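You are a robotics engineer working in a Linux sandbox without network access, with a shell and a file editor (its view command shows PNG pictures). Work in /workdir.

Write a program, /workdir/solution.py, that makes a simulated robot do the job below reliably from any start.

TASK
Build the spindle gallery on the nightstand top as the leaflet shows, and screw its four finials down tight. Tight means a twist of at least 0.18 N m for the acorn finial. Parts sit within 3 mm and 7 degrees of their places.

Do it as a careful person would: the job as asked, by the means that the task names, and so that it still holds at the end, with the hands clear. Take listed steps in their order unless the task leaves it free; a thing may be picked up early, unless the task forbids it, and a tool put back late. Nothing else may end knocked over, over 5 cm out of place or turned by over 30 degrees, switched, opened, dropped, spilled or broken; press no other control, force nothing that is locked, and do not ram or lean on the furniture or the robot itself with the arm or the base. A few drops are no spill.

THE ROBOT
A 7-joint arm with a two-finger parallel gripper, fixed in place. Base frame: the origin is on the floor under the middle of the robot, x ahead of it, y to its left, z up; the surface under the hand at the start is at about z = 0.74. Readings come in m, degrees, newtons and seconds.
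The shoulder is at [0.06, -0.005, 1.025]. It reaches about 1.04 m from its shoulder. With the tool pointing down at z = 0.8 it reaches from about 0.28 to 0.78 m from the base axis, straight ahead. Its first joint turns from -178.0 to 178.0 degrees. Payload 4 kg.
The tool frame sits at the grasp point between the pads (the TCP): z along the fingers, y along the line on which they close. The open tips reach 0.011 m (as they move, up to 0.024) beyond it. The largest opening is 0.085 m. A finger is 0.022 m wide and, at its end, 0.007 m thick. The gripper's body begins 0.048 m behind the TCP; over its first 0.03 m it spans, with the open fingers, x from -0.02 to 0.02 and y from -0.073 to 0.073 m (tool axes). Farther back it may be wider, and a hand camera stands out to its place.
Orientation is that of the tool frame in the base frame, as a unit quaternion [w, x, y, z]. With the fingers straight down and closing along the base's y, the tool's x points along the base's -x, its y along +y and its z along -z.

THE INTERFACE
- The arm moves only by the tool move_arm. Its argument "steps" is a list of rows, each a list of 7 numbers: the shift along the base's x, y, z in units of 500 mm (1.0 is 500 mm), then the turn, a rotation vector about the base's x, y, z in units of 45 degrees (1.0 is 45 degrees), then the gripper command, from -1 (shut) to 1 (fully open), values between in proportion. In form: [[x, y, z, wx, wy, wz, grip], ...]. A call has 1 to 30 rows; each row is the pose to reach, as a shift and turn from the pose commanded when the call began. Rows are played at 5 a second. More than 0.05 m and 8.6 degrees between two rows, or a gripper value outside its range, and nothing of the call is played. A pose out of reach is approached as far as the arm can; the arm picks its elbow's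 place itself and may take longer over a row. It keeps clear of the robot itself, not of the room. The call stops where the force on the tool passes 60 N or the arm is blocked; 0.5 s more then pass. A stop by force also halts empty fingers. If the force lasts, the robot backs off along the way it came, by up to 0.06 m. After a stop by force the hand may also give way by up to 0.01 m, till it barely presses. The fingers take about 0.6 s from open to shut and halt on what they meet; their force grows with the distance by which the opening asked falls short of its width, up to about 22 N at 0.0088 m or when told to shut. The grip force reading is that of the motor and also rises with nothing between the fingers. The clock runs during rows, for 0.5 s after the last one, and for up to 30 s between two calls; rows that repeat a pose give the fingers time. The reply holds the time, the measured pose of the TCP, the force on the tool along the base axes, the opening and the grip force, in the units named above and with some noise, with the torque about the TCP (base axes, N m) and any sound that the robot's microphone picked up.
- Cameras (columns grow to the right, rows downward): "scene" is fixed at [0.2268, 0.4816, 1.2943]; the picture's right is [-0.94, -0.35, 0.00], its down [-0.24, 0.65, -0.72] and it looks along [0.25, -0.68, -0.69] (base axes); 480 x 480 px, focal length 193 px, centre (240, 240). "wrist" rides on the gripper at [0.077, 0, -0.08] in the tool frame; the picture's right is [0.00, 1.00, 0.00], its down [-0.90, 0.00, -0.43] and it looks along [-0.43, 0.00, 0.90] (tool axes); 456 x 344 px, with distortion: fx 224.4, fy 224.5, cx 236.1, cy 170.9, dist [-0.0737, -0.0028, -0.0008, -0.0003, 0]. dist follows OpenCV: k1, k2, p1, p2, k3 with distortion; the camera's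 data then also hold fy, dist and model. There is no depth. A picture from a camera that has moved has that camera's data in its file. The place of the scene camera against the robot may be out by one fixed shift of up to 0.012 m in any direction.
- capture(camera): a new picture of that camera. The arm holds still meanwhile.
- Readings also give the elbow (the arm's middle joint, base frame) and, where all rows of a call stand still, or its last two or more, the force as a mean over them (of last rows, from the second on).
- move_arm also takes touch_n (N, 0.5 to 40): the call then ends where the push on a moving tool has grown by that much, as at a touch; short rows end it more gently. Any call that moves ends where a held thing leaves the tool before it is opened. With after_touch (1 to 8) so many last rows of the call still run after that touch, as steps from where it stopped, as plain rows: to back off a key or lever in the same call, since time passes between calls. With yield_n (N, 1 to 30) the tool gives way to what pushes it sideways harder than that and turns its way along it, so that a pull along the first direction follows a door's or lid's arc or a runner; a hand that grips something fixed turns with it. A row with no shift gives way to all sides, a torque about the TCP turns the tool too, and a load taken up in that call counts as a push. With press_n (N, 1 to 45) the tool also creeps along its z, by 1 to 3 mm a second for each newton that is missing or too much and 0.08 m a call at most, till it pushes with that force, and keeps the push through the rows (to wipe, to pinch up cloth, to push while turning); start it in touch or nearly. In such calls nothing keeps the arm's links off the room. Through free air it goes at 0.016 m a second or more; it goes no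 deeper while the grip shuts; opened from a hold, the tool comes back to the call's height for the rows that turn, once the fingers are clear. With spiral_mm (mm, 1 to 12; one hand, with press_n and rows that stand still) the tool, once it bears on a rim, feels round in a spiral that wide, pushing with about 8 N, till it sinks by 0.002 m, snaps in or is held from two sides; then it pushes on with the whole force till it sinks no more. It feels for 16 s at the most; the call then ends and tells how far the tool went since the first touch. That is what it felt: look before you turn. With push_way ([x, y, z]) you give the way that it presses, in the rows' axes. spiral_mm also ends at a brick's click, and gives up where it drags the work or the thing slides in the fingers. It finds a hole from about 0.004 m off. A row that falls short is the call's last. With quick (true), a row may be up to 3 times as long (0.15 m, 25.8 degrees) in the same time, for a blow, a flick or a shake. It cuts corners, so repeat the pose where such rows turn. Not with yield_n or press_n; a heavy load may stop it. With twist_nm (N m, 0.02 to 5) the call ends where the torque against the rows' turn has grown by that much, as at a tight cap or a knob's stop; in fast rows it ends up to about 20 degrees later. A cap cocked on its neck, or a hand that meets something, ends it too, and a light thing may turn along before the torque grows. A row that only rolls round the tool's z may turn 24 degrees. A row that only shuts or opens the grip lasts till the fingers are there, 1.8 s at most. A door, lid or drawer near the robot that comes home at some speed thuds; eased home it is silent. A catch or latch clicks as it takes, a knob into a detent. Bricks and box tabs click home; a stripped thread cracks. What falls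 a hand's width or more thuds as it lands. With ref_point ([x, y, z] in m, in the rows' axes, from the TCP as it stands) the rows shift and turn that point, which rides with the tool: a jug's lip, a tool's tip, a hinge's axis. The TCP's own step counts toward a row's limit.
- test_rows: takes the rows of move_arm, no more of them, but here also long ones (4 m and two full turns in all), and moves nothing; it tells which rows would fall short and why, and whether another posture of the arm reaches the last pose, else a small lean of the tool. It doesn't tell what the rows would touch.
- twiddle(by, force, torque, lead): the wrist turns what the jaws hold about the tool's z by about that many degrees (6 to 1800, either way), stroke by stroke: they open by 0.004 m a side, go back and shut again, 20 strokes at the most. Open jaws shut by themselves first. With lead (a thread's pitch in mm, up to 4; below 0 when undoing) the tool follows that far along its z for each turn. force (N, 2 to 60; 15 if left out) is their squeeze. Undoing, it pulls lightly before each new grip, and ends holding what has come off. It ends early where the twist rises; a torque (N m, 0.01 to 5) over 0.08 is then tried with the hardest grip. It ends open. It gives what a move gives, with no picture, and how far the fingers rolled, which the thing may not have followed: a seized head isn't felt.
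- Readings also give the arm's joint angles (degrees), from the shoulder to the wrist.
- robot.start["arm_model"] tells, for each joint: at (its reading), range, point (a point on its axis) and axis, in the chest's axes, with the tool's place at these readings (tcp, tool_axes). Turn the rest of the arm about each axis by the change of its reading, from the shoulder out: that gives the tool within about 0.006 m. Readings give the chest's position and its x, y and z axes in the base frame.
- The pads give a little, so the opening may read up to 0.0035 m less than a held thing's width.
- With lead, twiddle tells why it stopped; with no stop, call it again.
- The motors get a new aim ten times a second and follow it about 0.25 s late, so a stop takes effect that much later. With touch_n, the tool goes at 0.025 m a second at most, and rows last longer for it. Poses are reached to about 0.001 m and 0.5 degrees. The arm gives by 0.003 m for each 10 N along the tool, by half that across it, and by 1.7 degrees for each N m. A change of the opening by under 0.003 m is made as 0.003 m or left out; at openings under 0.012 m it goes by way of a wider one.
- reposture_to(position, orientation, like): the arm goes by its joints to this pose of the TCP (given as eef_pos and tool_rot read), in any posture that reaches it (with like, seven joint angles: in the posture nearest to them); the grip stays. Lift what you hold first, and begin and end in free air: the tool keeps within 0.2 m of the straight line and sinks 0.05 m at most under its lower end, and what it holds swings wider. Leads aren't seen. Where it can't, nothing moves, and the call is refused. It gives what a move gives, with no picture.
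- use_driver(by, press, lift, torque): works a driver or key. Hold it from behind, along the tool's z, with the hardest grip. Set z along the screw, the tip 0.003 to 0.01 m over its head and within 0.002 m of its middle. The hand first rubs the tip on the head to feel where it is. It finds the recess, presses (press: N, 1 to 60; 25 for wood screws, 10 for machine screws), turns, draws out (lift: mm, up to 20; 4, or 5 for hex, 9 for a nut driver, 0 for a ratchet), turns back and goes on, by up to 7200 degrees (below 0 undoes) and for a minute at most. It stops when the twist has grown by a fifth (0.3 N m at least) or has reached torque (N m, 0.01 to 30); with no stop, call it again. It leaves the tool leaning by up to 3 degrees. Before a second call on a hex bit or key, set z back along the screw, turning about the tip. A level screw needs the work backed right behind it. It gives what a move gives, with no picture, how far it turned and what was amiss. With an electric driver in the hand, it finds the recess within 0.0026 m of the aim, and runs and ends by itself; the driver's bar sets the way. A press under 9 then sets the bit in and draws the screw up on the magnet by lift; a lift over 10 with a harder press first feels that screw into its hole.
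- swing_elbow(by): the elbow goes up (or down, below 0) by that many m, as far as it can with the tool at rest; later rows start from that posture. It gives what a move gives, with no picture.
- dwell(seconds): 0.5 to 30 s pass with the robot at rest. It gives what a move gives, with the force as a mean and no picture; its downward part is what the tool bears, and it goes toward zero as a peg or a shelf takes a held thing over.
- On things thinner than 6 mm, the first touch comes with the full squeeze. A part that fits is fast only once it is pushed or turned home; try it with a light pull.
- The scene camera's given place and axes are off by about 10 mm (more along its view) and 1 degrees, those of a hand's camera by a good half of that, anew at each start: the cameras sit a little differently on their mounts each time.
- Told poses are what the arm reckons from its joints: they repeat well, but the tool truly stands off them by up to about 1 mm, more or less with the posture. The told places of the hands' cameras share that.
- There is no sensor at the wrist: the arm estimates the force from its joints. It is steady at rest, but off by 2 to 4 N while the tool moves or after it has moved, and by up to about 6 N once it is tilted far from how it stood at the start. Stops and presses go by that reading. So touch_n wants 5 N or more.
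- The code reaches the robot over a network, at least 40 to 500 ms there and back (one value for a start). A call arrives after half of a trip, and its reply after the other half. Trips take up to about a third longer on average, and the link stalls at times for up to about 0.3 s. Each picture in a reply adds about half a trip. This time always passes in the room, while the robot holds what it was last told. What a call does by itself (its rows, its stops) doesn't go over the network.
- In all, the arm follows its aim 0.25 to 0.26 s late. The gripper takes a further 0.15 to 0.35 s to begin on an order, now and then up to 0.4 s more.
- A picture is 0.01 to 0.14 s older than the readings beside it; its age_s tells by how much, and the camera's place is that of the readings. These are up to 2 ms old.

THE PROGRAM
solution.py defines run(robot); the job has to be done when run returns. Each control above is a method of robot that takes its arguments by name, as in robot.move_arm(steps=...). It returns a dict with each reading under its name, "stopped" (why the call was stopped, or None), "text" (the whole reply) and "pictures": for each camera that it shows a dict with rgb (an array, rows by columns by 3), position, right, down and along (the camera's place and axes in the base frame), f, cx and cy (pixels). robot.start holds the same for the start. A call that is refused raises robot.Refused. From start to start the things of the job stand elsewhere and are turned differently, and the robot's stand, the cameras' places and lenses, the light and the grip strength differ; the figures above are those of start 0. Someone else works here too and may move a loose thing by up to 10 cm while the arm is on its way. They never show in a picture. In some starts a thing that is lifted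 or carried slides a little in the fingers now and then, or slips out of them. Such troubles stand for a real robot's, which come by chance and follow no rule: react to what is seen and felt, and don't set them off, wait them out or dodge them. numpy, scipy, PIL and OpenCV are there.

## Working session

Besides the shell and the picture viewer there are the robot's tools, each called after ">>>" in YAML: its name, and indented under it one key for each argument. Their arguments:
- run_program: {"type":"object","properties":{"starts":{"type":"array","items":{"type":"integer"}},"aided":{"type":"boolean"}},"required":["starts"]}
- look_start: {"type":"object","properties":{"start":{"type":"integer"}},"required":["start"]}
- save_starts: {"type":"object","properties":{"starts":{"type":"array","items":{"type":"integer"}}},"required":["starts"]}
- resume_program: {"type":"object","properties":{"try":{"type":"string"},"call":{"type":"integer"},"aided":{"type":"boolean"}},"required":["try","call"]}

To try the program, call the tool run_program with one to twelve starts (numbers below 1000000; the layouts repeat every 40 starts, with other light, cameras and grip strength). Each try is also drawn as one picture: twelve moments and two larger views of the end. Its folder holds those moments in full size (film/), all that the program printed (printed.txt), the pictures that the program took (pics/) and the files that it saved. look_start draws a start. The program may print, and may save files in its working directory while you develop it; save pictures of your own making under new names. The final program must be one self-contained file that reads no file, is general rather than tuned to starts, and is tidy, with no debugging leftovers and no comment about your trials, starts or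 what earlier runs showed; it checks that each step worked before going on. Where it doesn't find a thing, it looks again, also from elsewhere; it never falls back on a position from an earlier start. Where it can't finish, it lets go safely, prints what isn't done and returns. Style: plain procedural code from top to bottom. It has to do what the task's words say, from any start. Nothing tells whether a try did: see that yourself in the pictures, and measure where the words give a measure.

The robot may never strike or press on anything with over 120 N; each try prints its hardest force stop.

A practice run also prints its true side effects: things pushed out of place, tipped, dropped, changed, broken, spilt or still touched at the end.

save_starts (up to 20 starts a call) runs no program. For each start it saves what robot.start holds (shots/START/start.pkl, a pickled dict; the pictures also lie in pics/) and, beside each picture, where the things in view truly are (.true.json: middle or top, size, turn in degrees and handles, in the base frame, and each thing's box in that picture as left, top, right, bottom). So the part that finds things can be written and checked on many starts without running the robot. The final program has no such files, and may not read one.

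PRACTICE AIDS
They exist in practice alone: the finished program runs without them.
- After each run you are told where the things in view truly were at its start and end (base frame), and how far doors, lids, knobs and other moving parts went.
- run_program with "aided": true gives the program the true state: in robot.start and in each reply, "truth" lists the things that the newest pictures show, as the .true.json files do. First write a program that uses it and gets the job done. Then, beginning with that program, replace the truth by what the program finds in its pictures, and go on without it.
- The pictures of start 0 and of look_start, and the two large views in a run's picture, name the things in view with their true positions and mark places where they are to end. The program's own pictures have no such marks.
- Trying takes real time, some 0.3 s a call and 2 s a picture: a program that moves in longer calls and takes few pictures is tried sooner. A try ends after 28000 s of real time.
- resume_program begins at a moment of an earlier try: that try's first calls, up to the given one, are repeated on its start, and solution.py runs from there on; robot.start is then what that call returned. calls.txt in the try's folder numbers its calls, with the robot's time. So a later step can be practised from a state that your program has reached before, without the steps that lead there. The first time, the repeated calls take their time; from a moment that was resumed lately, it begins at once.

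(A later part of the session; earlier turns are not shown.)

```bash
cd /workdir && cat src/36_stray* src/38_plan*
```

```text
# ---------------------------------------------------------------- the loose parts

def over(board, points, margin=0.0):
    return (np.abs((points - board.pos) @ board.rot)[..., :2] < np.array(BOXES[board.kind][:2]) / 2 + margin).all(axis=-1)


def beside(board, points):
    """How far the nearest of these points lies from a board's outline, seen from above; below zero within it."""
    half = np.r_[np.array(BOXES[board.kind][:2]) / 2, 1.0]
    return gap((points - board.pos) @ board.rot, np.array([(-half, half)]))


def ground(points):
    """How high over the bench a thing comes to rest at these places."""
    return TOP_FACE * (over(S.top, points) | over(S.rack, points))


def likeness(pic, kind):
    """How much each pixel looks like a part of this kind rather than the bench or a board; NaN where a known thing shows.

    A spindle is yellower than the boards, and the other parts are darker; the blue channel cancels shadows.
    """
    def pin(foot, size, height):
        return foot + np.array([size * unit(a) + z * UP for z in (0, height) for a in range(0, 360, 30)])

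    red, blue = np.moveaxis(pic.tint - S.bench_tint.astype(np.float32), 2, 0)
    image = np.clip((red - 0.7 * np.maximum(blue, 0) - 0.04) / 0.14, 0, 1)
    bodies = [pin(hole, 0.004, 0.0) for hole in [*at(S.top, HOLES, TOP_FACE), *at(S.rack, RACK_HOLES, TOP_FACE)]]
    bodies += [pin(foot, 0.003, ROD_TIP - TOP_FACE) for foot in at(S.top, RODS, TOP_FACE)]
    bodies += [cloud(part) for part in known() if part.kind in COUNTS]
    bodies += [cloud(carried(S.held, pic.tool_pos, pic.tool_rot))] if S.held else []
    unknown = np.maximum(blind(pic), cv2.dilate(covered(pic, bodies), np.ones((3, 3)))) > 0
    for board, balance in ((S.top, 0.55), (S.rack, 0.9)):
        shade = -(red + balance * blue) / 0.06 if kind == "spindle" else (2.5 * blue - pic.light) / 0.5
        face = cv2.erode(covered(pic, [cloud(board)[1::2]]), np.ones((5, 5))) > 0
        unknown |= ~face & (cv2.dilate(covered(pic, [cloud(board)]), np.ones((5, 5))) > 0)
        if face.any():
            blur = WIDTHS[kind] * pic.raw["f"] / max(np.linalg.norm(camera(pic)[0] - board.pos), 0.12)
            bare = (face & ~unknown) + np.float32(1e-6)
            around = cv2.GaussianBlur(shade * bare, (0, 0), blur) / cv2.GaussianBlur(bare, (0, 0), blur)
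            image[face] = np.clip(shade - around + 0.25, -0.5, 1.0)[face]
    return np.where(unknown, np.float32(np.nan), image)


def match(part, views, span):
    """Shifts and turns a part to where likeness within its outline most exceeds that around it. Returns by how much."""
    turns = range(-2, 3) if part.kind in BOXES or lies(part) else (0,)
    arm = flat(cloud(part) - middle(part)).max()
    ends = max(arm / WIDTHS[part.kind] - 0.7, 0.0)
    steps = np.array([(x, y, turn) for x in range(-2, 3) for y in range(-2, 3) for turn in turns])
    for size in (span / 2, span / 4, span / 10):
        shifts, angles = size * steps * [1, 1, 0], size * steps[:, 2] / (arm + 0.005)
        sums, counts = np.zeros((2, len(steps), 2))
        for pic, image in views:
            rim, normals = outline(pic, cloud(part))
            points = np.vstack([rim + offset * normals for offset in (-0.004, -0.0015, 0.0015, 0.004)])
            pixels = project(pic, points + shifts[:, None] + angles[:, None, None] * np.cross(UP, points - middle(part)))
            values = sample(image, pixels, np.nan).reshape(len(steps), 2, -1)
            weights = np.tile(1 + ends * (normals @ unit(yaw_of(part))) ** 2, 2)
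            sums += np.nan_to_num(values - 0.3) @ weights
            counts += np.isfinite(values) @ weights + 0.1 * weights.sum() * (sample(blind(pic), pixels[:1], 1.0) == 0).mean()
        means = sums / (counts + 10)
        best = (means[:, 0] - means[:, 1]).argmax()
        move(part, shifts[best], math.degrees(angles[best]))
    return means[best, 0] - means[best, 1]


def best_posture(kind, xy, yaw, views):
    """The score and the posture, standing or lying, that best suit the pictures at a place."""
    height = ground(np.r_[xy[:2], 0.0])
    turns = {"spindle": (0,), "post": (0, 60, 120), "finial": range(0, 360, 45)}.get(kind, ())
    views = sorted(views, key=lambda view: flat(project(view[0], np.r_[xy[:2], S.bench]) - (228, 120)))[:8]
    parts = [thing(kind, xy, yaw, height)] + [lying(kind, xy, yaw + turn, height) for turn in turns]
    parts += [tipped(kind, xy, yaw, height)] * (kind in BOXES and kind in S.dropped)
    return max(((match(part, views, 0.008) - 0.03 * (not upright(part)), part) for part in parts), key=lambda pair: pair[0])


def mosaic(views, height):
    """The mean likeness over each cell of the map, so high above its ground."""
    places = grid() + (ground(grid()) + height)[..., None] * UP
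    values = np.array([sample(image, project(pic, places), np.nan) for pic, image in views])
    return np.nansum(values, axis=0) / (np.isfinite(values).sum(axis=0) + 1)


def map_clutter(pics):
    """Notes what else looks like wood while all parts are accounted for."""
    clutter = mosaic([(pic, likeness(pic, "spindle")) for pic in pics], 0.0065) > 0.3
    for part in known():
        clutter &= ~footprint(part, 0.02)
    S.clutter = cv2.dilate(clutter.astype(np.uint8), np.ones((9, 9)))


def suspects(kind, pics):
    """Where a missing part may be, on the bench or on a board, each with a score. Clutter and earlier misses count against it."""
    views = [(pic, likeness(pic, kind)) for pic in pics]
    length, width = BOXES[kind][0] if kind in BOXES else PROFILES[kind][-1][0], WIDTHS[kind]
    allowed = S.surface & (radius(grid()) < 0.95) & ~footprint(S.leaflet)
    for size, height in [(length, width / 2)] + [(width, 0.03)] * (kind in ("post", "spindle")):
        mean = mosaic(views, height) * (1 - 0.4 * S.clutter)
        peaks = matches(mean, oblong(size, 0.8 * width), allowed, np.arange(0, 180, 0.6 / size), 0.025)
        for fill, xy, yaw in islice(peaks, 5 + 3 * missing(kind)):
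            if fill > 0.1:
                score, part = best_posture(kind, xy, yaw, views)
                misses = sum(flat(middle(part) - miss) < 0.02 for miss in S.misses)
                yield score - 0.1 * misses - 0.17 * sample(S.clutter, cells_of(xy)[None, None]).item(), part


def missing(kind):
    return COUNTS[kind] - sum(part.kind == kind for part in [*S.loose, *S.built, S.held] if part)


def orderly(part, pics):
    """Whether a part stands upright on the bench with a clear outline. If so, its place is corrected."""
    pos, rot = part.pos, part.rot
    if upright(part) and part.kind != "spindle" and pos[2] < S.bench + 0.005 and fit(part, pics, 4)[0] > 0.5:
        return True
    part.pos, part.rot = pos, rot
    return False


def take_stock(pics, least):
    """Keeps the loose parts that are still in their places, and looks for the others."""
    S.loose = [part for part in S.loose if part.hole or not part.stray and orderly(part, pics)]
    for kinds in (["long rail"], ["short rail"], ["post", "finial"], ["spindle"]):
        found = [pair for kind in kinds if missing(kind) for pair in suspects(kind, pics)]
        for score, part in sorted(found, key=lambda pair: -pair[0]):
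            core = footprint(part, -0.005)
            if score > least and missing(part.kind) and not any((core & footprint(other)).any() for other in S.loose):
                S.loose.append(part)
                part.stray = score < 0.5 or part.kind in S.dropped or not orderly(part, pics)
                log("found", part.kind, middle(part) * 1000, score, "lying" * bool(lies(part)), "stray" * bool(part.stray))


# ---------------------------------------------------------------- choosing grips

TURNS = sorted(range(-150, 181, 30), key=abs)


def standing_grips(part, steepest):
    """The ways to hold a part from above, best first: the part in the tool frame, and the roll with which the hand takes it.

    An overturned rail is held by its uppermost part, so that it can be tipped.
    """
    kind, rail, heights = part.kind, part.kind in BOXES, cloud(part)[:, 2]
    origin = relative(part, np.r_[middle(part)[:2], heights.min()], spun(yaw_of(part)))
    least = 0.0025 if upright(part) else np.ptp(heights) - 0.006
    alongs = {"long rail": (0.05, 0.065, 0.08, 0.1), "short rail": (0.0, 0.015, 0.03, 0.045)}.get(kind, (0.0,))
    pitches = [pitch for pitch in (0, 8, -8, 15, -15, 25, -25, 35, 45, 55) if abs(pitch) <= steepest]
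    for pitch, roll, along, yaw in product(pitches, (0, 6, -6, 12, -12) if rail else (0,), alongs, (0, 180) if rail else (0,)):
        rot = orientation(yaw, pitch)
        p = along * unit(yaw) + GRIP_HEIGHTS[kind] * UP - 0.01 * rot[:, 2]
        tips = p[2] + 0.024 * rot[2, 2] - 0.011 * abs(rot[2, 0]) - 0.026 * abs(math.sin(math.radians(roll)))
        yield relative(origin, p + max(least - tips, 0.0) * UP, rot), roll


def lying_grips(kind):
    """The ways to hold a lying part: by its sides, where a leaning hand can also stand it up, or else by its ends."""
    origin = lying(kind, np.zeros(2), 0.0, -S.bench)
    alongs = {"finial": (0.0,), "post": (0.0, 0.01, -0.01, 0.02, -0.02)}.get(kind, (0.0, 0.007, -0.007, 0.014, -0.014, 0.021, -0.021, 0.028, -0.028))
    choices = [(yaw, pitch, along * unit(0)) for pitch, along, yaw in product((0, -40, 55, -30, 20, -20, 35, -10), alongs, (0, 180))]
    if kind != "finial":
        choices += [(yaw, pitch, side * unit(90)) for pitch, side, yaw in product((0, 15, -15, 30, -30), (0, 0.007, -0.007), (90, -90))]
    for yaw, pitch, tip in choices:
        rot = orientation(yaw, pitch)
        reach = finger_reach(girth(relative(origin, tip, rot)))
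        yield relative(origin, tip + (0.001 + 0.011 * abs(rot[2, 0])) * UP - reach * rot[:, 2], rot), 0


def tool_for(held, goal, spin=0.0, roll=0.0):
    """The tool's pose that brings what it holds onto a goal, spun about the plumb line."""
    rot = spun(spin) @ goal.rot @ held.rot.T
    p = middle(goal) - rot @ middle(held)
    rolled = Rotation.from_rotvec(roll * goal.rot[:, 0], degrees=True).as_matrix() @ rot
    return p + 0.01 * (rot[:, 2] - rolled[:, 2]), rolled


def on_edge(rot):
    """Whether the hand is rolled so far that one finger is under what it holds."""
    return bool(abs(rot[2, 1]) > 0.5)


def best_way(held, goal, rise, points, roll=0.0, facing=None):
    """How the hand best comes down to a goal from so high above, with its camera toward facing if it can; or None."""
    spins = (0, 180) if goal.kind in BOXES or lies(goal) else range(0, 360, 10)
    spins = (0,) if goal.kind == "short rail" or goal.kind == "finial" and lies(goal) else spins
    floor = cloud(goal)[:, 2].min() if goal.stray else S.bench
    points = points[(flat(points - goal.pos) < 0.3) & (points[:, 2] > floor + 0.001)]
    ways = []
    for spin in spins:
        p, rot = tool_for(held, goal, spin, roll)
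        tips = p[2] + finger_reach(girth(held)) * rot[2, 2] - 0.011 * abs(rot[2, 0])
        if tips > floor and reachable(p, rot) and reachable(p + rise * UP, rot) and lowest(p, rot) > floor + 0.01:
            turn = polar(p, rot)[3] if facing is None else wrap(heading(rot[:, 0]) - facing)
            near = points[flat(points - p) < 0.14 + 0.3 * flat(rot[:, 2])]
            path = [p] + [p + 0.02 * UP] * bool(rot[2, 2] > -0.99) + [p - 0.02 * unit(heading(rot[:, 2]))] * on_edge(rot)
            for slack in (0.007, 0.0045, 0.0025):
                width = girth(held) + 2 * slack
                free = min(room(point, rot, width, near) for point in path)
                worth = min(free, slack + 0.001) - 0.003 * (turn / 180) ** 2
                ways.append(SimpleNamespace(worth=worth, free=free, spin=spin, roll=roll, width=width))
                if free > slack:
                    break
    return max(ways, key=lambda way: way.worth, default=None)


def obstacles(but=None):
    return np.vstack([skin(part) for part in known(but)])


def may_lean(part):
    """Whether a lying part is so close to something that one end may rest on it."""
    points = obstacles(part)
    points = (points[points[:, 2] > cloud(part)[:, 2].min() + 0.004] - middle(part)) @ part.rot
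    return ((np.abs(points[:, 1]) < 0.01) & (np.abs(points[:, 2]) < MIDDLES[part.kind] + 0.008)).any()


def choose_grip(part, goal, steepest=70):
    """A grip that suits both where a part is and its goal, with the way to take it; or None."""
    points = obstacles(part)
    best, most = None, S.margin
    for held, roll in lying_grips(part.kind) if lies(part) else standing_grips(part, steepest):
        take = tool_for(held, goal)[1][2, 2] < -0.3 and best_way(held, part, 0.04, points, roll)
        put = take and take.free > most and best_way(held, goal, ENTRIES[part.kind] + 0.012, points)
        if put and min(take.free, put.free) > most:
            best, most = (held, take), min(take.free, put.free) + 0.001
            if most > 0.0045:
                break
    return best


def free_places(part, posture, turns=(0,), spacing=8):
    """Clear places for a part, on the bench and within easy reach: the roomy ones first, and of those the nearest."""
    clear = S.surface.copy()
    for other in known(part):
        clear &= ~footprint(other, 0.03 if other.kind == "leaflet" else 0.0)
    space = cv2.distanceTransform(np.pad(clear[1:-1, 1:-1], 1).astype(np.uint8), cv2.DIST_L2, 3) * CELL
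    for least, most in ((0.04, 1.0), (0.02, 0.04)):
        cells = grid()[::spacing, ::spacing][space[::spacing, ::spacing] > least + 0.015]
        cells = cells[(radius(cells) > 0.33) & (radius(cells) < 0.64) & (flat(cells - part.pos) > 0.04 * (not part.stray))]
        for xy, turn in product(cells[np.argsort(flat(cells - part.pos))], turns):
            place = posture(part.kind, xy, yaw_of(part) + turn)
            cols, rows = np.clip(cells_of(skin(place)).astype(int), 0, 600).T
            if least < space[rows, cols].min() <= most:
                yield place


def side_views(rail):
    """The poses from which the wrist camera sees a rail's side."""
    points = obstacles(rail)
    views = ((0.23, -12, -4.5), (0.2, 40, 25.5), (0.28, -6, -4.5), (0.26, 30, 28), (0.26, -22, -4.5), (0.29, 42, 25.5))
    for skew, (distance, pitch, above), side in product((0, 20, -20, 35, -35), views, (90, -90)):
        p, rot = view_pose(rail.pos, distance, yaw_of(rail) + side + skew, pitch, above)
        if reachable(p, rot) and room(p, rot, FULL_OPEN, points) > 0.02:
            yield p, rot


def stands(part, goal):
    """Places where a part can stand upright, and from which it can be taken to its goal."""
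    if part.kind == "spindle":
        places = [racked(hole) for hole in RACK_HOLES if all(other.hole != hole for other in S.loose)]
    else:
        places = free_places(part, thing, (0, 30, -30, 60, -60, 90) if part.kind in BOXES else (0,), 20 if lies(part) else 8)
    places = (place for place in places if part.kind != "short rail" or any(side_views(place)))
    return (place for place in islice(places, 30) if choose_grip(place, goal, STEEPEST[part.kind]))
```

```bash
cd /workdir && sed -n 1,330p src/40_steps.py
```

```text
# ---------------------------------------------------------------- finding everything

def find_top():
    """Finds the nightstand top, and measures the camera's mount on its holes."""
    for turn in (20, 55, -15, 90, -50, 38, 3, 73, -85, 125, 20, 55):
        S.mount = np.zeros(6)
        travel(*pose_of([0.5, turn, S.bench + 0.33, 0, 30, 0]))
        wide = look()
        top, sightings = spot_top(wide), []
        for yaw, pitch in ((0, 25), (-75, 0), (-150, 0), (0, 0), (75, 0), (150, 0), (40, 15)) if top else ():
            p, rot = view_pose(at(top, (0, 0), TOP_FACE), 0.26 if pitch else 0.24, azimuth(top.pos) + yaw, pitch, 10)
            if reachable(p, rot):
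                travel(p, rot, max(p[2], S.bench + 0.185))
                pic = look()
                seen = sight_holes(pic, top)
                if seen:
                    sightings.append((pic, seen))
                    adjust_mount(sightings, top)
        if len(sightings) >= 4:
            seen = sight_holes(wide, top)
            error = adjust_mount(sightings + [(wide, seen)] * bool(seen), top)
        if len(sightings) >= 4 and error < 0.3:
            log("mount", S.mount * 1000, error, S.bench)
            learn_bench_tint([pic for pic, _ in sightings], top)
            S.top, S.home, S.map_middle = top, top.pos, top.pos
            return
    raise Trouble("the nightstand top was not found")


def close_views(target):
    """Pictures of a place from up to three sides."""
    pics, points = [], obstacles()
    for distance, (yaw, pitch) in product((0.2, 0.26), ((-80, -5), (80, -5), (0, 45), (0, 5), (-35, 30), (35, 30))):
        p, rot = view_pose(target, distance, azimuth(target) + yaw, pitch, 8)
        if len(pics) < 3 and reachable(p, rot) and room(p, rot, FULL_OPEN, points) > 0.02:
            S.width = FULL_OPEN
            travel(p, rot)
            pics.append(look())
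    return pics


def survey():
    """Looks the bench over; where parts are missing, again from other places and from closer."""
    S.width = S.width if S.held else FULL_OPEN
    for least, shift, outer, inner in ((0.45, 0, 0.52, 0.36), (0.33, 12, 0.58, 0.41), (0.22, -12, 0.46, 0.32)):
        side = azimuth(S.top.pos) + shift
        keys = [[outer, side + turn, S.bench + 0.33, 0, 32, 0] for turn in range(50, -76, -25)]
        keys += [[inner, side + turn, S.bench + 0.31, 0, 12, 0] for turn in range(-70, 36, 35)]
        pics = []
        for key in keys:
            travel(*pose_of(key), key[2])
            pics.append(look())
        map_bench(pics)
        if S.rack and S.leaflet:
            if shift and not S.held:
                pics += close_views(S.top.pos) + close_views(S.rack.pos)
            take_stock(pics, least)
            log("survey", {kind: missing(kind) for kind in COUNTS})
            if not any(missing(kind) for kind in COUNTS):
                return S.clutter.any() or map_clutter(pics)
    if not (S.rack and S.leaflet):
        raise Trouble("the rack or the leaflet was not found")


def inspect(stray):
    """Looks at a stray part from close by. Returns it as it shows there."""
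    S.loose = [other for other in S.loose if other is not stray]
    pics = close_views(middle(stray))
    score, part = best_posture(stray.kind, middle(stray), yaw_of(stray), [(pic, likeness(pic, stray.kind)) for pic in pics])
    log("inspect", part.kind, middle(part) * 1000, yaw_of(part), score, "lying" * bool(lies(part)), len(pics))
    if score < 0.3:
        S.misses.append(middle(stray))
        raise Trouble(f"a {part.kind} is not where it seemed to be")
    S.loose.append(part)
    part.stray = not orderly(part, pics) or part.kind in BOXES and part.kind in S.dropped
    return part


def sight(part, pics, span=10, most=0.001):
    """Corrects a thing's place from pictures if it shows well there. Returns whether it did."""
    pos, rot, pic = part.pos, part.rot, pics[-1]
    quality, doubt = fit(part, pics, span)
    if part.kind in ("top", "rack") and quality > 0.6:
        holes = at(part, HOLES if part is S.top else RACK_HOLES, TOP_FACE)
        holes = holes[(sample(hidden(pic, part), project(pic, holes[None]), 1.0)[0] == 0) & (flat(holes - pic.tool_pos) < 0.11)]
        shifts = [found - hole for hole in holes for found in [dot(pic, hole, 0.004)] if found is not None]
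        if shifts:
            part.pos, doubt = part.pos + np.median(shifts, axis=0), 0.0
    log("sight", part.kind, quality, doubt * 1000, (part.pos - pos)[:2] * 1000, wrap(yaw_of(part) - heading(rot[:, 0])))
    if quality < 0.6 or doubt > most:
        part.pos, part.rot = pos, rot
        return False
    return True


def find_notch(rail):
    """Looks at a short rail from beside it, and sets its x toward its notched end. Returns whether the notch showed."""
    evidence, S.width = 0.0, FULL_OPEN
    for p, rot in islice(side_views(rail), 8):
        travel(p, rot)
        pic = look()
        if sight(rail, [pic], 6, 0.002):
            side = 0.011 * np.sign((camera(pic)[0] - rail.pos) @ rail.rot[:, 1])
            spots = [[at(rail, (end * x, side), z) for x in (0.067, 0.072, 0.077) for z in (0.002, 0.004)] for end in (1, -1)]
            pixels = project(pic, np.array(spots))
            red = tints(pic, pixels)[0].mean(axis=1)
            log("notch", polar(p, rot), red, sample(hidden(pic, rail), pixels, 1.0).max())
            if not sample(hidden(pic, rail), pixels, 1.0).any():
                evidence += red[1] - red[0]
        if abs(evidence) > 0.12:
            break
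    move(rail, (0.0, 0.0), 180 * (evidence < 0))
    return abs(evidence) > 0.08


# ---------------------------------------------------------------- handling

def hover(p, rot, low, high):
    """The highest pose within reach between these heights over p."""
    return next((p + up * UP for up in np.arange(high, low, -0.005) if reachable(p + up * UP, rot)), p + low * UP), rot


def sink(z, step=0.001, **options):
    """Moves straight up or down to a height. Returns whether it got there."""
    return glide(np.r_[S.aim[:2], z], step=step, **options)


def too_high(goal):
    """Presses on a placed part with the fingertips. Returns how far it stands above its seat; below zero if it is not there."""
    S.width = 0.012 if goal.kind == "post" else 0.0
    excesses = []
    for x in {"long rail": (-0.1, 0.1), "short rail": (-0.04, 0.04)}.get(goal.kind, (0.0,)):
        point = at(goal, (x, 0.0), cloud(goal)[:, 2].max() - goal.pos[2])
        for pitch in range(0, 41, 5):
            rot = orientation(azimuth(point), pitch)
            p = point - rot @ [-0.008 * (pitch > 0), 0.0, finger_reach(S.width) - 0.0012]
            if reachable(p + 0.04 * UP, rot):
                break
        travel(p + 0.04 * UP, rot, p[2] + 0.04)
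        sink(p[2] + 0.008, 0.004, touch_n=8) and sink(p[2] - 0.008, touch_n=10 if goal.kind in BOXES else 6)
        excesses.append(S.pos[2] - p[2])
        log("height", excesses[-1] * 1000, S.reply["stopped"], S.reply["wrist_force"])
        sink(S.aim[2] + 0.02, 0.01)
    return max(excesses, key=abs)


def straighten(spindle):
    """Closes the fingers loosely round a spindle from two sides, which rights it if it leans in its hole."""
    points = obstacles()
    points = points[flat(points - spindle.pos) > 0.01]
    for turn in (45, 135):
        yaws = sorted(yaw_of(spindle) + turn + np.array([0, 180]), key=lambda yaw: abs(wrap(yaw - azimuth(spindle.pos))))
        for width, height, pitch, yaw in product((0.064, 0.052, 0.04, 0.03), (0.03, 0.04, 0.05), (0, 10, 20, 30, -15, 40), yaws):
            rot = orientation(yaw, pitch)
            p, above = spindle.pos + np.outer((height, 0.1), UP) - 0.017 * rot[:, 2]
            if reachable(p, rot) and reachable(above, rot) and min(room(p, rot, w, points) for w in (width, 0.017)) > 0.002:
                S.width = width
                travel(above, rot, above[2] if flat(S.pos - p) < 0.06 else None)
                if glide(p, rot, 0.004, touch_n=6):
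                    set_opening(0.017)
                log("straighten", width, height, polar(p, rot), (S.pos - p) * 1000, S.reply["opening"])
                S.width = max(S.width, 0.028)
                sink(above[2], 0.008)
                break


def in_its_hole(spindle):
    """Rights a spindle, and feels whether it then stands in its hole."""
    straighten(spindle)
    return abs(too_high(spindle)) < 0.003


def clasp(part, held, way):
    """Comes down over a part and grips it. For a lying part, the fingertips first feel for the ground."""
    p, rot = tool_for(held, part, way.spin, way.roll)
    S.taken = part
    settle(p + 0.035 * UP, rot)
    if not glide(p + 0.003 * lies(part) * UP, rot, 0.004, touch_n=7) and S.pos[2] > p[2] + 0.003:
        log("blocked", (S.pos - p) * 1000, S.reply["stopped"], S.reply["wrist_force"], vars(way))
        sink(S.aim[2] + 0.04, 0.01)
        raise Trouble(f"something is in the way at a {part.kind}")
    if lies(part):
        rise = 0.001 - (finger_reach(girth(held)) - finger_reach(way.width)) * rot[2, 2]
        sink(p[2] - rise - 0.005, touch_n=6)
        log("ground", (S.pos - p + rise * UP) * 1000, S.reply["stopped"], S.reply["wrist_force"])
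        p[2] = np.clip(S.pos[2] + rise, p[2] - 0.002, p[2] + 0.003)
    settle(p, rot)
    set_opening(0.0)
    S.loose = [other for other in S.loose if other is not part]
    log("gripped", part.kind, way.free, way.spin, way.roll, way.width, S.reply["opening"], (S.pos - p) * 1000, polar(p, rot), S.reply["clock"])
    if abs(S.reply["opening"] - girth(held) + 0.0005) > 0.003:
        let_go(way.width)
        S.misses.append(middle(part))
        raise Trouble(f"the grip missed a {part.kind}")
    S.held = held
    held.pos = held.pos + (p - S.pos) @ S.rot * [1, 0, 1]


def take(part, held, way):
    """Looks at a part from just above, grips it and lifts it."""
    S.width = way.width
    travel(*hover(*tool_for(held, part, way.spin, way.roll), 0.04, 0.075))
    if not part.stray and not sight(S.rack if part.hole else part, [look()]):
        part.stray = not part.hole
        raise Trouble(f"a {part.kind} is not where it was")
    for other in S.loose:
        other.pos = racked(other.hole).pos if other.hole else other.pos
    clasp(part, held, way)
    if upright(part):
        check_held(look())
    p = S.aim
    sink(p[2] + 0.012, 0.004)
    glide(*hover(p, S.aim_rot, 0.04, 0.075))


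def check_held(pic):
    """Corrects where the held part sits in the fingers, from its hole."""
    part = carried(S.held, pic.tool_pos, pic.tool_rot)
    if part.kind in ("post", "long rail", "short rail"):
        toward = np.sign(S.held.rot[0, 0])
        hole = {"post": at(part, (0, 0), 0.05), "long rail": at(part, (toward * 0.135, 0), 0.008),
                "short rail": at(part, (toward * 0.072, 0), 0.016)}[part.kind]
        found = dot(pic, hole, 0.0033, 0.004, part.rot)
        log("in hand", None if found is None else (found - hole) @ pic.tool_rot * 1000, S.held.pos * 1000)
        if found is not None:
            S.held.pos = S.held.pos + (found - hole) @ pic.tool_rot * [1, part.kind == "post", 1]


def let_go(width):
    """Opens the fingers and rises. From a rail that stands on an edge they first draw back level, which tips it over."""
    if abs(S.aim_rot[2, 1]) > 0.5:
        width, S.held = girth(S.held) + 0.003, None
        set_opening(width)
        glide(S.aim - 0.03 * unit(heading(S.aim_rot[:, 2])), step=0.002)
    S.held = None
    set_opening(width)
    glide(*hover(S.aim, S.aim_rot, 0.02, 0.05), step=0.008)


def put_down(place):
    """Sets the held part down on the bench or in the rack."""
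    way = best_way(S.held, place, 0.012, obstacles())
    if way is None:
        raise Trouble(f"a place for a {place.kind} is out of reach")
    p, rot = tool_for(S.held, place, way.spin)
    travel(*hover(p, rot, 0.015, 0.035))
    if place.hole:
        sight(S.rack, [look()])
        place = racked(place.hole)
        feel_in("spindle", tool_for(S.held, place, way.spin)[0] - 0.002 * UP, rot)
    else:
        sink(p[2] + 0.008, 0.004, touch_n=7)
        sink(p[2] - 0.008, touch_n=5)
    log("put down", place.kind, place.hole, (S.pos - p) * 1000, polar(p, rot), way.free, S.reply["stopped"])
    let_go(way.width)
    S.loose.append(place)
    if place.hole:
        straighten(place)
    else:
        move(place, (0.0, 0.0), way.spin)


def set_down():
    """Sets the held part down at a clear place on the bench."""
    near = thing(S.held.kind, S.top.pos)
    postures = (thing, lying if near.kind in PROFILES else tipped)
    for place in chain(*[free_places(near, posture, (0, 45, 90, 135), 16) for posture in postures]):
        way = best_way(S.held, place, 0.02, obstacles())
        if way and way.free > 0.004:
            return put_down(place)


def relocate(part, places):
    """Moves a part to the first of these places that a grip suits. Returns that place, or None."""
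    S.loose = [other for other in S.loose if other is not part]
    for place in places:
        grip = choose_grip(part, place)
        if grip:
            take(part, *grip)
            put_down(place)
            return place
    S.loose.append(part)
    return None


def right_rail(rail):
    """Lays a stray rail at a clear place and sees which face has the spindle holes. Unless that is the lowest, tips it toward it."""
    kind, angle = rail.kind, 180 if upright(rail) else 90
    places = islice(free_places(rail, thing if upright(rail) else tipped, TURNS), 60)
    rail = relocate(rail, (place for place in places if any(side_views(place))))
    if rail is None:
        return None
    S.width = FULL_OPEN
    travel(*next(side_views(rail)))
    pic = look()
    sight(rail, [pic], 6, 0.002)
    postures = [tipped(kind, middle(rail), yaw_of(rail) + turn, 0.0, angle) for turn in (0, 180)]
    facing, averted = sorted(postures, key=lambda posture: (camera(pic)[0] - posture.pos) @ posture.rot[:, 2])
    holes = at(facing, [(x, 0.0) for x in ((-0.045, 0.0, 0.045) if kind == "long rail" else (-0.024, 0.024))])
    shown = any(dot(pic, hole, 0.004, 0.005, facing.rot) is not None for hole in holes)
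    log("underside", angle, shown)
    if upright(rail) and not shown:
        return rail
    vars(rail).update(vars(facing if shown else averted))
    return relocate(rail, islice(free_places(rail, partial(tipped, angle=angle - 50), TURNS), 120))


def set_aside(part, goal):
    """Moves a part to where it can be taken to its goal. A lying one is stood up, or first laid where that can be done.

    Returns its new place, or None if there was no way.
    """
    if not choose_grip(part, part):
        return None
    if part.kind in BOXES and part.stray:
        return right_rail(part)
    if upright(part):
        return relocate(part, stands(part, goal))
    S.loose = [other for other in S.loose if other is not part]
    places, cramped = list(stands(part, goal)), may_lean(part)
    beds = list(islice(free_places(part, lying, TURNS, 20), 120))
    handy = (bed for bed in beds if any(choose_grip(bed, place) for place in places[:9]))
    return relocate(part, chain([] if cramped else places, islice(handy, 8), beds[:12] if cramped or ground(middle(part)) else []))


def pull_top(cost):
    """Pulls the top a short way by a bare rod's tip, to where the cost of its place is least. Returns whether that was any gain."""
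    others = np.vstack([cloud(part) if part.kind in PROFILES else skin(part) for part in [S.rack, S.leaflet, *S.loose]])
```

```bash
cd /workdir && sed -n 330,620p src/40_steps.py; cat dev/build.py dev/wrap.py dev/sub.py dev/s.sh
```

```text
    others = np.vstack([cloud(part) if part.kind in PROFILES else skin(part) for part in [S.rack, S.leaflet, *S.loose]])
    others = others[flat(others - S.top.pos) < 0.26]
    least = min(beside(S.top, others), 0.006) - 0.0005
    tips = [at(S.top, step.xy, ROD_TIP) for step in STEPS if step.kind == "finial" and step not in S.built]
    pulls = []
    for tip, size, way in product(tips, (0.008, 0.016, 0.024, 0.032), range(0, 360, 15)):
        arm, pull = (tip - S.top.pos) * [1, 1, 0], size * unit(way)
        turn = np.cross(arm, pull)[2] / (0.096 ** 2 + arm @ arm)
        moved = thing("top", S.top.pos + pull - turn * np.cross(UP, arm), yaw_of(S.top) + math.degrees(turn))
        if radius(tip) < rod_reach() and flat(moved.pos - S.home) < 0.04 and beside(moved, others) > least:
            pulls.append((cost(moved) + 0.15 * flat(moved.pos - S.home) + 0.02 * abs(turn), tip, pull, moved))
    _, tip, pull, moved = min(pulls, key=lambda choice: choice[0], default=(0, None, None, S.top))
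    if cost(moved) > cost(S.top) - 0.001:
        return False
    log("pull", cost(S.top), cost(moved), pull * 1000)
    yaw = min((heading(pull) + 90, heading(pull) - 90), key=lambda a: abs(wrap(a - azimuth(tip))))
    p, rot = tip + 0.018 * UP, orientation(yaw)
    S.width = 0.022
    travel(*hover(p, rot, 0.02, 0.05))
    if glide(p, rot, 0.003, touch_n=6):
        set_opening(0.0)
        glide(p + pull, rot, 0.002, touch_n=25)
        log("pulled", (S.pos - p) * 1000, S.reply["stopped"], S.reply["wrist_force"], S.reply["opening"])
        S.top.pos, S.top.rot = moved.pos, moved.rot
    let_go(0.022)
    survey()
    return True


def make_room(part):
    """Clears the way for the fingers round a part, by moving a neighbour or else the top. Returns whether anything was moved."""
    for other in [other for other in S.loose if other is not part and not other.hole and not other.stray]:
        if flat(skin(other) - middle(part)).min() < 0.06:
            if set_aside(other, goal_of(next(step for step in STEPS if step.kind == other.kind))):
                return True
    hemmed = not part.hole and not over(S.top, middle(part)) and beside(S.top, skin(part)) < 0.012
    return hemmed and pull_top(lambda top: -min(beside(top, skin(part)), 0.022))


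def check_spindles():
    """After something has fallen, makes sure that the spindles that no rail holds yet still stand upright."""
    rails = [goal_of(step) for step in S.built if step.kind in BOXES]
    free = [step for step in S.built if step.kind == "spindle" and not any(over(rail, goal_of(step).pos) for rail in rails)]
    sight(S.top, close_views(S.top.pos), 6)
    fallen = [step for step in free if not in_its_hole(goal_of(step))]
    S.built, S.shaken = [step for step in S.built if step not in fallen], bool(fallen)
    if fallen:
        raise Trouble("a spindle no longer stands in its hole")


def fetch(step):
    """Picks up a part for a step. A stray part waits till last, unless it is on the top or close by it."""
    kind, goal = step.kind, goal_of(step)
    S.margin = 0.0005
    for _ in range(8):
        parts = sorted((part for part in S.loose if part.kind == kind), key=lambda part: (part.stray, radius(part.pos)))
        if not parts:
            raise Trouble(f"no {kind} is to be found")
        parts = [part for part in parts if part.stray and over(S.top, middle(part), 0.05) and choose_grip(part, part)] or parts
        for part in (part for part in parts if not part.stray):
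            grip = (kind != "short rail" or find_notch(part)) and choose_grip(part, goal, STEEPEST[kind])
            if grip:
                if kind in BOXES and S.shaken:
                    check_spindles()
                return take(part, *grip)
        part = inspect(parts[0]) if parts[0].stray else parts[0]
        if part is not parts[0] and not part.stray or set_aside(part, goal) or make_room(part):
            continue
        if S.margin < 0:
            break
        S.margin = -0.004
    raise Trouble(f"no grip suits a {kind}")


# ---------------------------------------------------------------- building

PROBES = [(0.0, 0.0)] + [tuple(size * unit(a)[:2]) for size, count in ((0.0012, 6), (0.0023, 10)) for a in np.arange(count) * 360 / count]


def line_up(step):
    """Brings the held part over the top and measures the top from there. Returns the way down to the part's place."""
    kind, xy, entry = step.kind, step.xy, ENTRIES[step.kind]
    outward = yaw_of(S.top) + heading(np.sign(xy)) if xy in RODS else None
    way = best_way(S.held, goal_of(step), entry + 0.012, obstacles(), facing=outward)
    if way is None:
        raise Trouble(f"a {kind}'s place is out of reach")
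    over, rot = hover(*tool_for(S.held, goal_of(step), way.spin), entry + 0.012, entry + 0.03)
    eye = (over + rot @ CAMERA_PLACE - S.top.pos) @ S.top.rot
    inset = {"long rail": (0.003, 0.04), "short rail": (0.04, 0.003)}.get(kind, (0.002, 0.002))
    corner = at(S.top, np.sign(eye[:2]) * (np.array(BOXES["top"][:2]) / 2 - inset))
    views = [over, np.r_[(corner - rot @ CAMERA_PLACE)[:2], max(over[2], S.bench + 0.15)]]
    pics = []
    for view in views if kind == "spindle" else views[::-1]:
        if view is over or reachable(view, rot) and room(view, rot, S.reply["opening"], obstacles(), S.held) > 0.01:
            travel(view, rot)
            pics.append(look())
            if sight(S.top, pics, most=0.0006):
                check_held(pics[-1])
                glide(np.r_[over[:2], S.aim[2]], rot)
                return way
    raise Trouble("the nightstand top is not where it was")


def feel_in(kind, p, rot):
    """Feels for the rod or the hole round p until the held part goes on.

    The part may have slid down in the fingers, so where the way in is short, a touch well beside it tells the rim's height.
    """
    rim, drop = p[2] + ENTRIES[kind], 0.003 if kind == "finial" else 0.004
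    for probe in [(0.0, 0.0), (0.0, 0.0065)] * (ENTRIES[kind] < 0.02) + PROBES:
        settle(np.r_[p[:2] + spun(heading(rot[:, 1]) - 90)[:2, :2] @ probe, S.aim[2]], rot)
        sink(rim - (0.0095 if ENTRIES[kind] < 0.02 else 0.006), touch_n=6)
        log("probe", np.array(probe) * 1000, (S.pos - p - ENTRIES[kind] * UP) * 1000, S.reply["stopped"], S.reply["wrist_force"])
        if S.pos[2] < rim - drop:
            return
        rim = max(rim, S.pos[2])
        sink(max(rim + 0.003, S.pos[2] + 0.009), 0.005)
    raise Trouble(f"a {kind} does not go on")


def press_home(kind, p):
    """Slides the held part down its rods to the seat at p; where a rail catches, works it on with small shifts."""
    sink(p[2] + 0.008, 0.003, touch_n=8)
    middle = S.aim
    for shift in PROBES[:7:2] if kind in BOXES else PROBES[:1]:
        glide(np.r_[middle[:2] + 0.6 * np.array(shift), S.aim[2]])
        sink(p[2] - 0.007, touch_n=14 if kind in BOXES else 7)
        log("seated", (S.pos - p) * 1000, S.reply["stopped"], S.reply["wrist_force"])
        if S.pos[2] < p[2] + 0.0018:
            return
        sink(S.aim[2] + 0.002)


def twist(by, force, torque):
    """Turns what stands between the fingers. Returns whether its twist rose to the torque."""
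    note(S.robot.twiddle(by=by, force=force, torque=torque, lead=1.0))
    S.aim, S.aim_rot, S.width = S.pos, S.rot, S.reply["opening"]
    log("twiddle", by, torque, S.pos * 1000, S.reply["stopped"], S.reply["fingers rolled"], S.reply["strokes"])
    return "torque" in (S.reply["stopped"] or "")


def screw_down(seat):
    """Turns the finial down its rod. Returns whether it is proved tight, by a twist that rises again within a few degrees.

    The fingers may slide on it before the highest torque, so the proof steps down toward the one that is asked.
    """
    S.held = None
    for _ in range(2):
        for by in (900, 900, 500):
            if twist(by, 15, 0.25):
                break
        for torque in (0.25, 0.23, 0.21, 0.2, 0.2, 0.19):
            settle(seat, S.aim_rot)
            if twist(45, 22, torque) and S.reply["fingers rolled"] < 20:
                return True
    return False


def draw_near():
    """Pulls the top closer until the upright hand reaches all four rods."""
    for _ in range(6):
        if radius(at(S.top, RODS)).max() < rod_reach():
            return
        if not pull_top(lambda top: max(radius(at(top, RODS)).max(), rod_reach() - 0.005)):
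            break
    raise Trouble("the far rods stay out of reach")


def fasten(step, way):
    """Brings the held part, which is on its rods or in its hole, down to its seat and lets it go."""
    p = tool_for(S.held, goal_of(step), way.spin)[0]
    if step.kind == "finial":
        if screw_down(np.r_[S.aim[:2], p[2]]):
            S.tight.append(step)
        return let_go(S.width)
    if step.kind != "spindle":
        press_home(step.kind, p)
    let_go(way.width)


def put_in(step):
    """Puts the held part in its place. One that slips out right there is left for the check by touch."""
    try:
        way = line_up(step)
        feel_in(step.kind, *tool_for(S.held, goal_of(step), way.spin))
        fasten(step, way)
    except Trouble as trouble:
        log("TROUBLE in put_in", trouble)
        if S.held or flat(S.pos - goal_of(step).pos) > 0.12:
            raise
        sink(S.aim[2] + 0.03, 0.01)


def check(step):
    """Feels whether a part is in its seat. If it stands too high it is gripped again: a finial is turned on, others are lifted off."""
    for attempt in range(3):
        part = goal_of(step)
        excess = too_high(part)
        if part.kind == "spindle" and abs(excess) > 0.0025:
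            straighten(part)
            excess = too_high(part)
        if excess < -0.003:
            raise Trouble(f"a {part.kind} is not in its place")
        if excess < 0.0025 and (part.kind != "finial" or step in S.tight or attempt):
            return
        part.pos[2] += max(excess, 0.0)
        grip = choose_grip(part, goal_of(step), STEEPEST[part.kind])
        if grip is None:
            break
        S.width = grip[1].width
        travel(*hover(*tool_for(grip[0], part, grip[1].spin, grip[1].roll), 0.04, 0.075))
        clasp(part, *grip)
        if part.kind != "finial":
            sink(S.aim[2] + ENTRIES[part.kind] + 0.012, 0.003, touch_n=15)
            S.shaken = S.shaken or part.kind in BOXES
            break
        fasten(step, grip[1])
    raise Trouble(f"a {step.kind} does not go down to its seat")


def recover(regrip):
    """Looks the bench over after a mishap. A spindle may have stayed in the rack, and a held part may need a new grip."""
    taken, S.taken = S.taken, None
    if taken and taken.hole and not S.held:
        S.loose = [part for part in S.loose if part.hole != taken.hole]
        if in_its_hole(taken):
            S.loose.append(taken)
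    survey()
    if S.held and (regrip or S.shaken and S.held.kind in BOXES):
        set_down()


def build():
    """Does the steps in their order. After a mishap it goes on with the first one that is not done."""
    mishaps, upset = [], False
    while len(S.built) < len(STEPS):
        step = next(step for step in STEPS if step not in S.built)
        attempt = mishaps.count(step)
        if attempt == 10:
            raise Trouble(f"a {step.kind} could not be put in its place")
        log("STEP", step.kind, step.xy, attempt, S.reply["clock"])
        try:
            if upset:
                recover(attempt % 2 == 0)
            if not S.held:
                if step.kind == "finial":
                    draw_near()
                fetch(step)
            put_in(step)
            check(step)
            S.built.append(step)
            S.taken, upset = None, False
        except Trouble as trouble:
            log("TROUBLE", trouble)
            print(f"Trouble: {trouble}.")
            mishaps.append(step)
            upset = True


def withdraw():
    """Sets down what is still held, and takes the hand clear."""
    try:
        if S.held:
            set_down()
        travel(*pose_of([0.4, azimuth(S.pos), S.bench + 0.33, 0, 0, 0]))
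    except Trouble as trouble:
        print(f"Trouble: {trouble}.")


def run(robot):
    wake(robot)
    try:
        find_top()
        survey()
        build()
    except Trouble as trouble:
        print(f"Stopped: {trouble}.")
    withdraw()
    for step in STEPS:
        if step not in S.built:
            print(f"Not done: the {step.kind} at {step.xy} on the top.")
        elif step.kind == "finial" and step not in S.tight:
            print(f"Not proved tight: the finial at {step.xy} on the top.")
import sys,glob,re
src=''.join(open(f).read() for f in sorted(glob.glob('/workdir/src/[1-4]*.py')))
if len(sys.argv)>1 and sys.argv[1]=='final':
    src=''.join(l for l in src.splitlines(True) if not re.match(r'\s*log\(',l))
else:
    src+=open('/workdir/dev/wrap.py').read()
    for f in sys.argv[1:]: src+=open(f).read()
compile(src,'solution.py','exec')
open('/workdir/solution.py','w').write(src); print(len(src.splitlines()),'lines')


import pickle, time, traceback
np.set_printoptions(precision=2, suppress=True, linewidth=220)
_LINES, _PICS, _N, _JOINTS = [], [], [0], []
def _fmt(a):
    if isinstance(a, (float, np.floating)): return '%.3g' % a if abs(a) < 100 else '%.1f' % a
    if isinstance(a, (list, tuple)): return '(' + ' '.join(_fmt(b) for b in a) + ')'
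    return str(a).split('; the commanded')[0].replace('the force on the tool changed by as much as was asked','TOUCH')
def log(*a):
    _LINES.append('[c%d p%d] ' % (_N[0], len(_PICS) - 1) + ' '.join(_fmt(b) for b in a))
class _Robot:
    def __init__(self, robot): self.r = robot; self.start = robot.start; self.Refused = robot.Refused
    def __getattr__(self, name):
        def call(**k):
            r = getattr(self.r, name)(**k); _N[0] += 1
            if name == 'capture':
                raw = dict(r['pictures'][k['camera']]); ok, raw['png'] = cv2.imencode('.png', raw.pop('rgb'))
                import copy
                _PICS.append(dict(raw=raw, truth=r.get('truth'), opening=S.reply['opening'], call=_N[0], state=copy.deepcopy({n: v for n, v in vars(S).items() if n not in ('robot', 'reply', 'surface', 'clutter')}), surface=getattr(S, 'surface', None), clutter=S.clutter))
            elif r.get('stopped') and 'touch_n' not in k and name != 'twiddle': log('STOP', r['stopped'])
            if 'joint angles' in r: _JOINTS.append((_N[0], name, r['joint angles'], r.get('elbow'), r['eef_pos']))
            extra = [l for l in r.get('text', '').split('\n') if 'sound' in l or 'hear' in l or 'thud' in l or 'crack' in l or 'click' in l]
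            if extra: log('SOUND', extra)
            return r
        return call
def resume_state(run, index):
    global find_top, survey
    first = survey
    def find_top():
        global survey
        e = pickle.load(open('/workdir/runs/%s/pics.pkl' % run, 'rb'))[index]
        keep = {n: getattr(S, n) for n in ('pos', 'rot', 'aim', 'aim_rot')}
        vars(S).update(e['state']); vars(S).update(keep); S.surface = e['surface']; S.clutter = e.get('clutter', S.clutter); S.bias = np.zeros(3)
        S.built = [q if hasattr(q, 'xy') else STEPS[n] for n, q in enumerate(S.built)]
        if 'after_resume' in globals(): after_resume()
        look()
        def survey():
            global survey
            survey = first
_run = run
def run(robot):
    t0 = time.process_time()
    try:
        _run(_Robot(robot))
    except Exception:
        log(traceback.format_exc()); print(traceback.format_exc()[-600:])
    log('END', S.reply['clock'], 'cpu', time.process_time() - t0)
    open('log.txt', 'w').write('\n'.join(_LINES) + '\n')
    open('joints.txt', 'w').write('\n'.join(_fmt(j) for j in _JOINTS))
    pickle.dump(_PICS, open('pics.pkl', 'wb'))
    print(len(S.built), 'built;', sum('TROUBLE' in l for l in _LINES), 'troubles;', _LINES[-1])
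def sub(f,a,b,n=1):
    f='/workdir/src/'+{'H':'10_head','A':'20_motion','V':'30_vision','M':'35_map','Y':'36_stray','P':'38_plan','T':'40_steps'}[f]+'.py'
    s=open(f).read(); assert a in s,(f,a); open(f,'w').write(s.replace(a,b,n))
#!/bin/bash
# s.sh run pattern : grep in all logs of a run
for d in /workdir/runs/$1_start*; do echo "== ${d##*_}"; grep -E "$2" $d/log.txt | sed -E 's/stopped in row [0-9]+: //; s/the twist at the wrist rose to the torque asked for/TWIST/' | cut -c1-${3:-150}; done
```

```bash
cd /workdir && cat dev/r5.py dev/r2.py dev/slip.py dev/quick.py dev/truth.py; ls runs | tail -30
```

```text
resume_state('033_start18', 112)
def after_resume():
    S.dropped = ['long rail']
    S.loose = [q for q in S.loose if q.kind != 'long rail']
PATHS = dict(ramp=[(a, 0.25 * a) for a in range(1, 25)], rise=[(a, min(0.35 * a, 1.6)) for a in range(1, 19)], slow=[(a / 2, 0) for a in range(1, 37)],
             wiggle=[(a, 1.2 * (a // 2 % 2)) for a in range(1, 19)], rise2=[(a, min(0.5 * a, 2.8)) for a in range(1, 19)])
X = dict(path='slow', extra=0.003, dz=0.0, over=0.0085)
def standing_grips(part, steepest):
    """The ways to hold a part from above, best first: the part in the tool frame, and the roll with which the hand takes it.

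    An overturned rail is held by its uppermost part, so that it can be tipped.
    """
    kind, rail, heights = part.kind, part.kind in BOXES, cloud(part)[:, 2]
    origin = relative(part, np.r_[middle(part)[:2], heights.min()], spun(yaw_of(part)))
    least = 0.0025 if upright(part) else np.ptp(heights) - X['over']
    alongs = {"long rail": (0.05, 0.065, 0.08, 0.1), "short rail": (0.0, 0.015, 0.03, 0.045)}.get(kind, (0.0,))
    pitches = [pitch for pitch in (0, 8, -8, 15, -15, 25, -25, 35, 45, 55) if abs(pitch) <= steepest]
    for pitch, roll, along, yaw in product(pitches, (0, 6, -6, 12, -12) if rail else (0,), alongs, (0, 180) if rail else (0,)):
        rot = orientation(yaw, pitch)
        p = along * unit(yaw) + GRIP_HEIGHTS[kind] * UP - 0.01 * rot[:, 2]
        tips = p[2] + 0.024 * rot[2, 2] - 0.011 * abs(rot[2, 0]) - 0.026 * abs(math.sin(math.radians(roll)))
        yield relative(origin, p + max(least - tips, 0.0) * UP, rot), roll



def let_go(width):
    if abs(S.aim_rot[2, 1]) > 0.5:
        width, S.held = girth(S.held) + X['extra'], None
        set_opening(width)
        log('opened', S.reply['opening'], S.reply['wrist_force'], (S.pos - S.aim) * 1000)
        back = -unit(heading(S.aim_rot[:, 2]))
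        play([(S.aim + 0.001 * (a * back + b * UP), S.aim_rot) for a, b in PATHS[X['path']]])
    S.held = None
    set_opening(width)
    glide(*hover(S.aim, S.aim_rot, 0.02, 0.05), step=0.008)
def true_rail():
    part = inspect([q for q in S.loose if q.kind == 'long rail'][-1])
    return dict(centre=middle(part), yaw=yaw_of(part), tilt=180 if upright(part) else 90)
def build():
    rail = thing('long rail', (0.361, 0.486), -238.5, TOP_FACE); rail.stray = True
    rail = relocate(rail, islice(free_places(rail, thing, TURNS), 60))
    side = None
    t = true_rail()
    for roll, extra, over, path in [(44, e, 0.009, q) for q in ('rise', 'ramp') for e in (0.0005, 0.0012)] * 4:
        S.loose = [q for q in S.loose if q.kind != 'long rail']
        if 80 < t['tilt'] < 100:
            X.update(extra=0.003, dz=0)
            yaw = min((t['yaw'], t['yaw'] + 180), key=lambda a: abs(wrap(a - side)))
            rail = tipped('long rail', np.array(t['centre']), yaw, 0, 90)
            relocate(rail, islice(free_places(rail, partial(tipped, angle=132), TURNS), 12))
            t = true_rail(); S.loose = [q for q in S.loose if q.kind != 'long rail']
        if t['tilt'] not in (0, 180):
            log('RESULT odd', t['tilt']); return
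        X.update(extra=extra, over=over, path=path)
        rail = tipped('long rail', np.array(t['centre']), t['yaw'], 0, 180); flip = 0
        place = relocate(rail, islice(free_places(rail, partial(tipped, angle=180 - roll), TURNS), 12))
        side = yaw_of(place) + flip
        t = true_rail(); log('RESULT', extra, path, t['tilt'])
STEPS = []

resume_state('033_start18', 112)
def after_resume():
    S.dropped = ['long rail']; S.shaken = True
    S.loose = [q for q in S.loose if q.kind != 'long rail'] + [thing('long rail', (0.361, 0.487), -238.5, TOP_FACE)]
    S.loose[-1].stray = True
    del STEPS[14:]
    print([(q.kind, q.stray) for q in S.loose], len(S.built))

# practice only: opens the fingers for a moment during a carry, and logs the truth
import random
_SLIP = dict(rng=None, due=None, seen=None, count=0, rate={'post': 0.5, 'spindle': 0.35, 'long rail': 1.0, 'short rail': 0.5, 'finial': 0.5}, used=set())
_NAME={'corner post':'post','turned spindle':'spindle','acorn finial':'finial','long rail':'long rail','short rail':'short rail'}
_play0 = _Robot.__getattr__
def _getattr(self, name):
    call = _play0(self, name)
    def move_arm(**k):
        D = _SLIP
        if D['rng'] is None: D['rng'] = random.Random(int(self.start['joint angles'][0] * 1000 + self.start['eef_pos'][0] * 1e6 + self.start['pictures']['scene']['rgb'].sum()))
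        if S.held is not None and D['seen'] is not S.held:
            D['seen'], D['due'] = S.held, None
            if len(S.built) not in D['used'] and not any(missing(c) for c in COUNTS) and not any(q.stray for q in S.loose) and not S.taken.stray and D['rng'].random() < D['rate'][S.held.kind]:
                D['due'] = S.reply['clock'] + D['rng'].uniform(2.0, 6.5)
            D['used'].add(len(S.built))
        if S.held is not None and D['due'] and 'touch_n' not in k:
            rows = k['steps']; i = max(int((D['due'] - S.reply['clock']) * 5) - 2, 0)
            if i < len(rows):
                rows = rows[:i + 4]
                for r in rows[i:]: r[6] = 2 * (girth(S.held) + 0.012) / FULL_OPEN - 1
                r = call(steps=rows); D['due'] = None
                r = call(steps=[[0, 0, 0, 0, 0, 0, -1]] * 2); r['stopped'] = 'the held thing left the tool'
                log('INJECT', S.held.kind, len(S.built))
                return r
        return call(**k)
    return move_arm if name == 'move_arm' else call
_Robot.__getattr__ = _getattr
_take_stock = take_stock
def take_stock(pics, least):
    _take_stock(pics, least)
    T = {}
    for e in _PICS[-len(pics):]:
        for t in e['truth'] or []:
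            if t['name'] in _NAME: T[(t['name'], tuple(np.round(t['centre'], 3)))] = t
    for t in T.values():
        if not any(q.kind == _NAME[t['name']] and not q.stray and flat(middle(q) - t['centre']) < 0.004 for q in known()) or t['tilt'] > 5:
            log('truth', _NAME[t['name']], np.array(t['centre']) * 1000, t['yaw'], t['tilt'])

def screw_down(seat):
    S.held = None
    for by in (900, 900, 500):
        if twist(by, 15, 0.25): break
    return True

_NAME={'corner post':'post','turned spindle':'spindle','acorn finial':'finial','long rail':'long rail','short rail':'short rail'}
_inspect = inspect
def inspect(stray):
    try:
        return _inspect(stray)
    finally:
        for t in _PICS[-1]['truth'] or []:
            if _NAME.get(t['name']) == stray.kind and flat(middle(stray) - t['centre']) < 0.06: log('truth', stray.kind, np.array(t['centre']) * 1000, t['yaw'], t['tilt'])
030_start60
030_start9
031_start18
031_start20
031_start24
031_start3
031_start31
031_start38
032_start31
033_start18
033_start19
033_start21
033_start23
033_start31
034_start18
034_start21
034_start23
034_start27
034_start31
034_start38
035_start18
036_start18
037_start18
038_start18
039_start18
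040_start18
041_start18
042_start18
043_start18
044_start18
```

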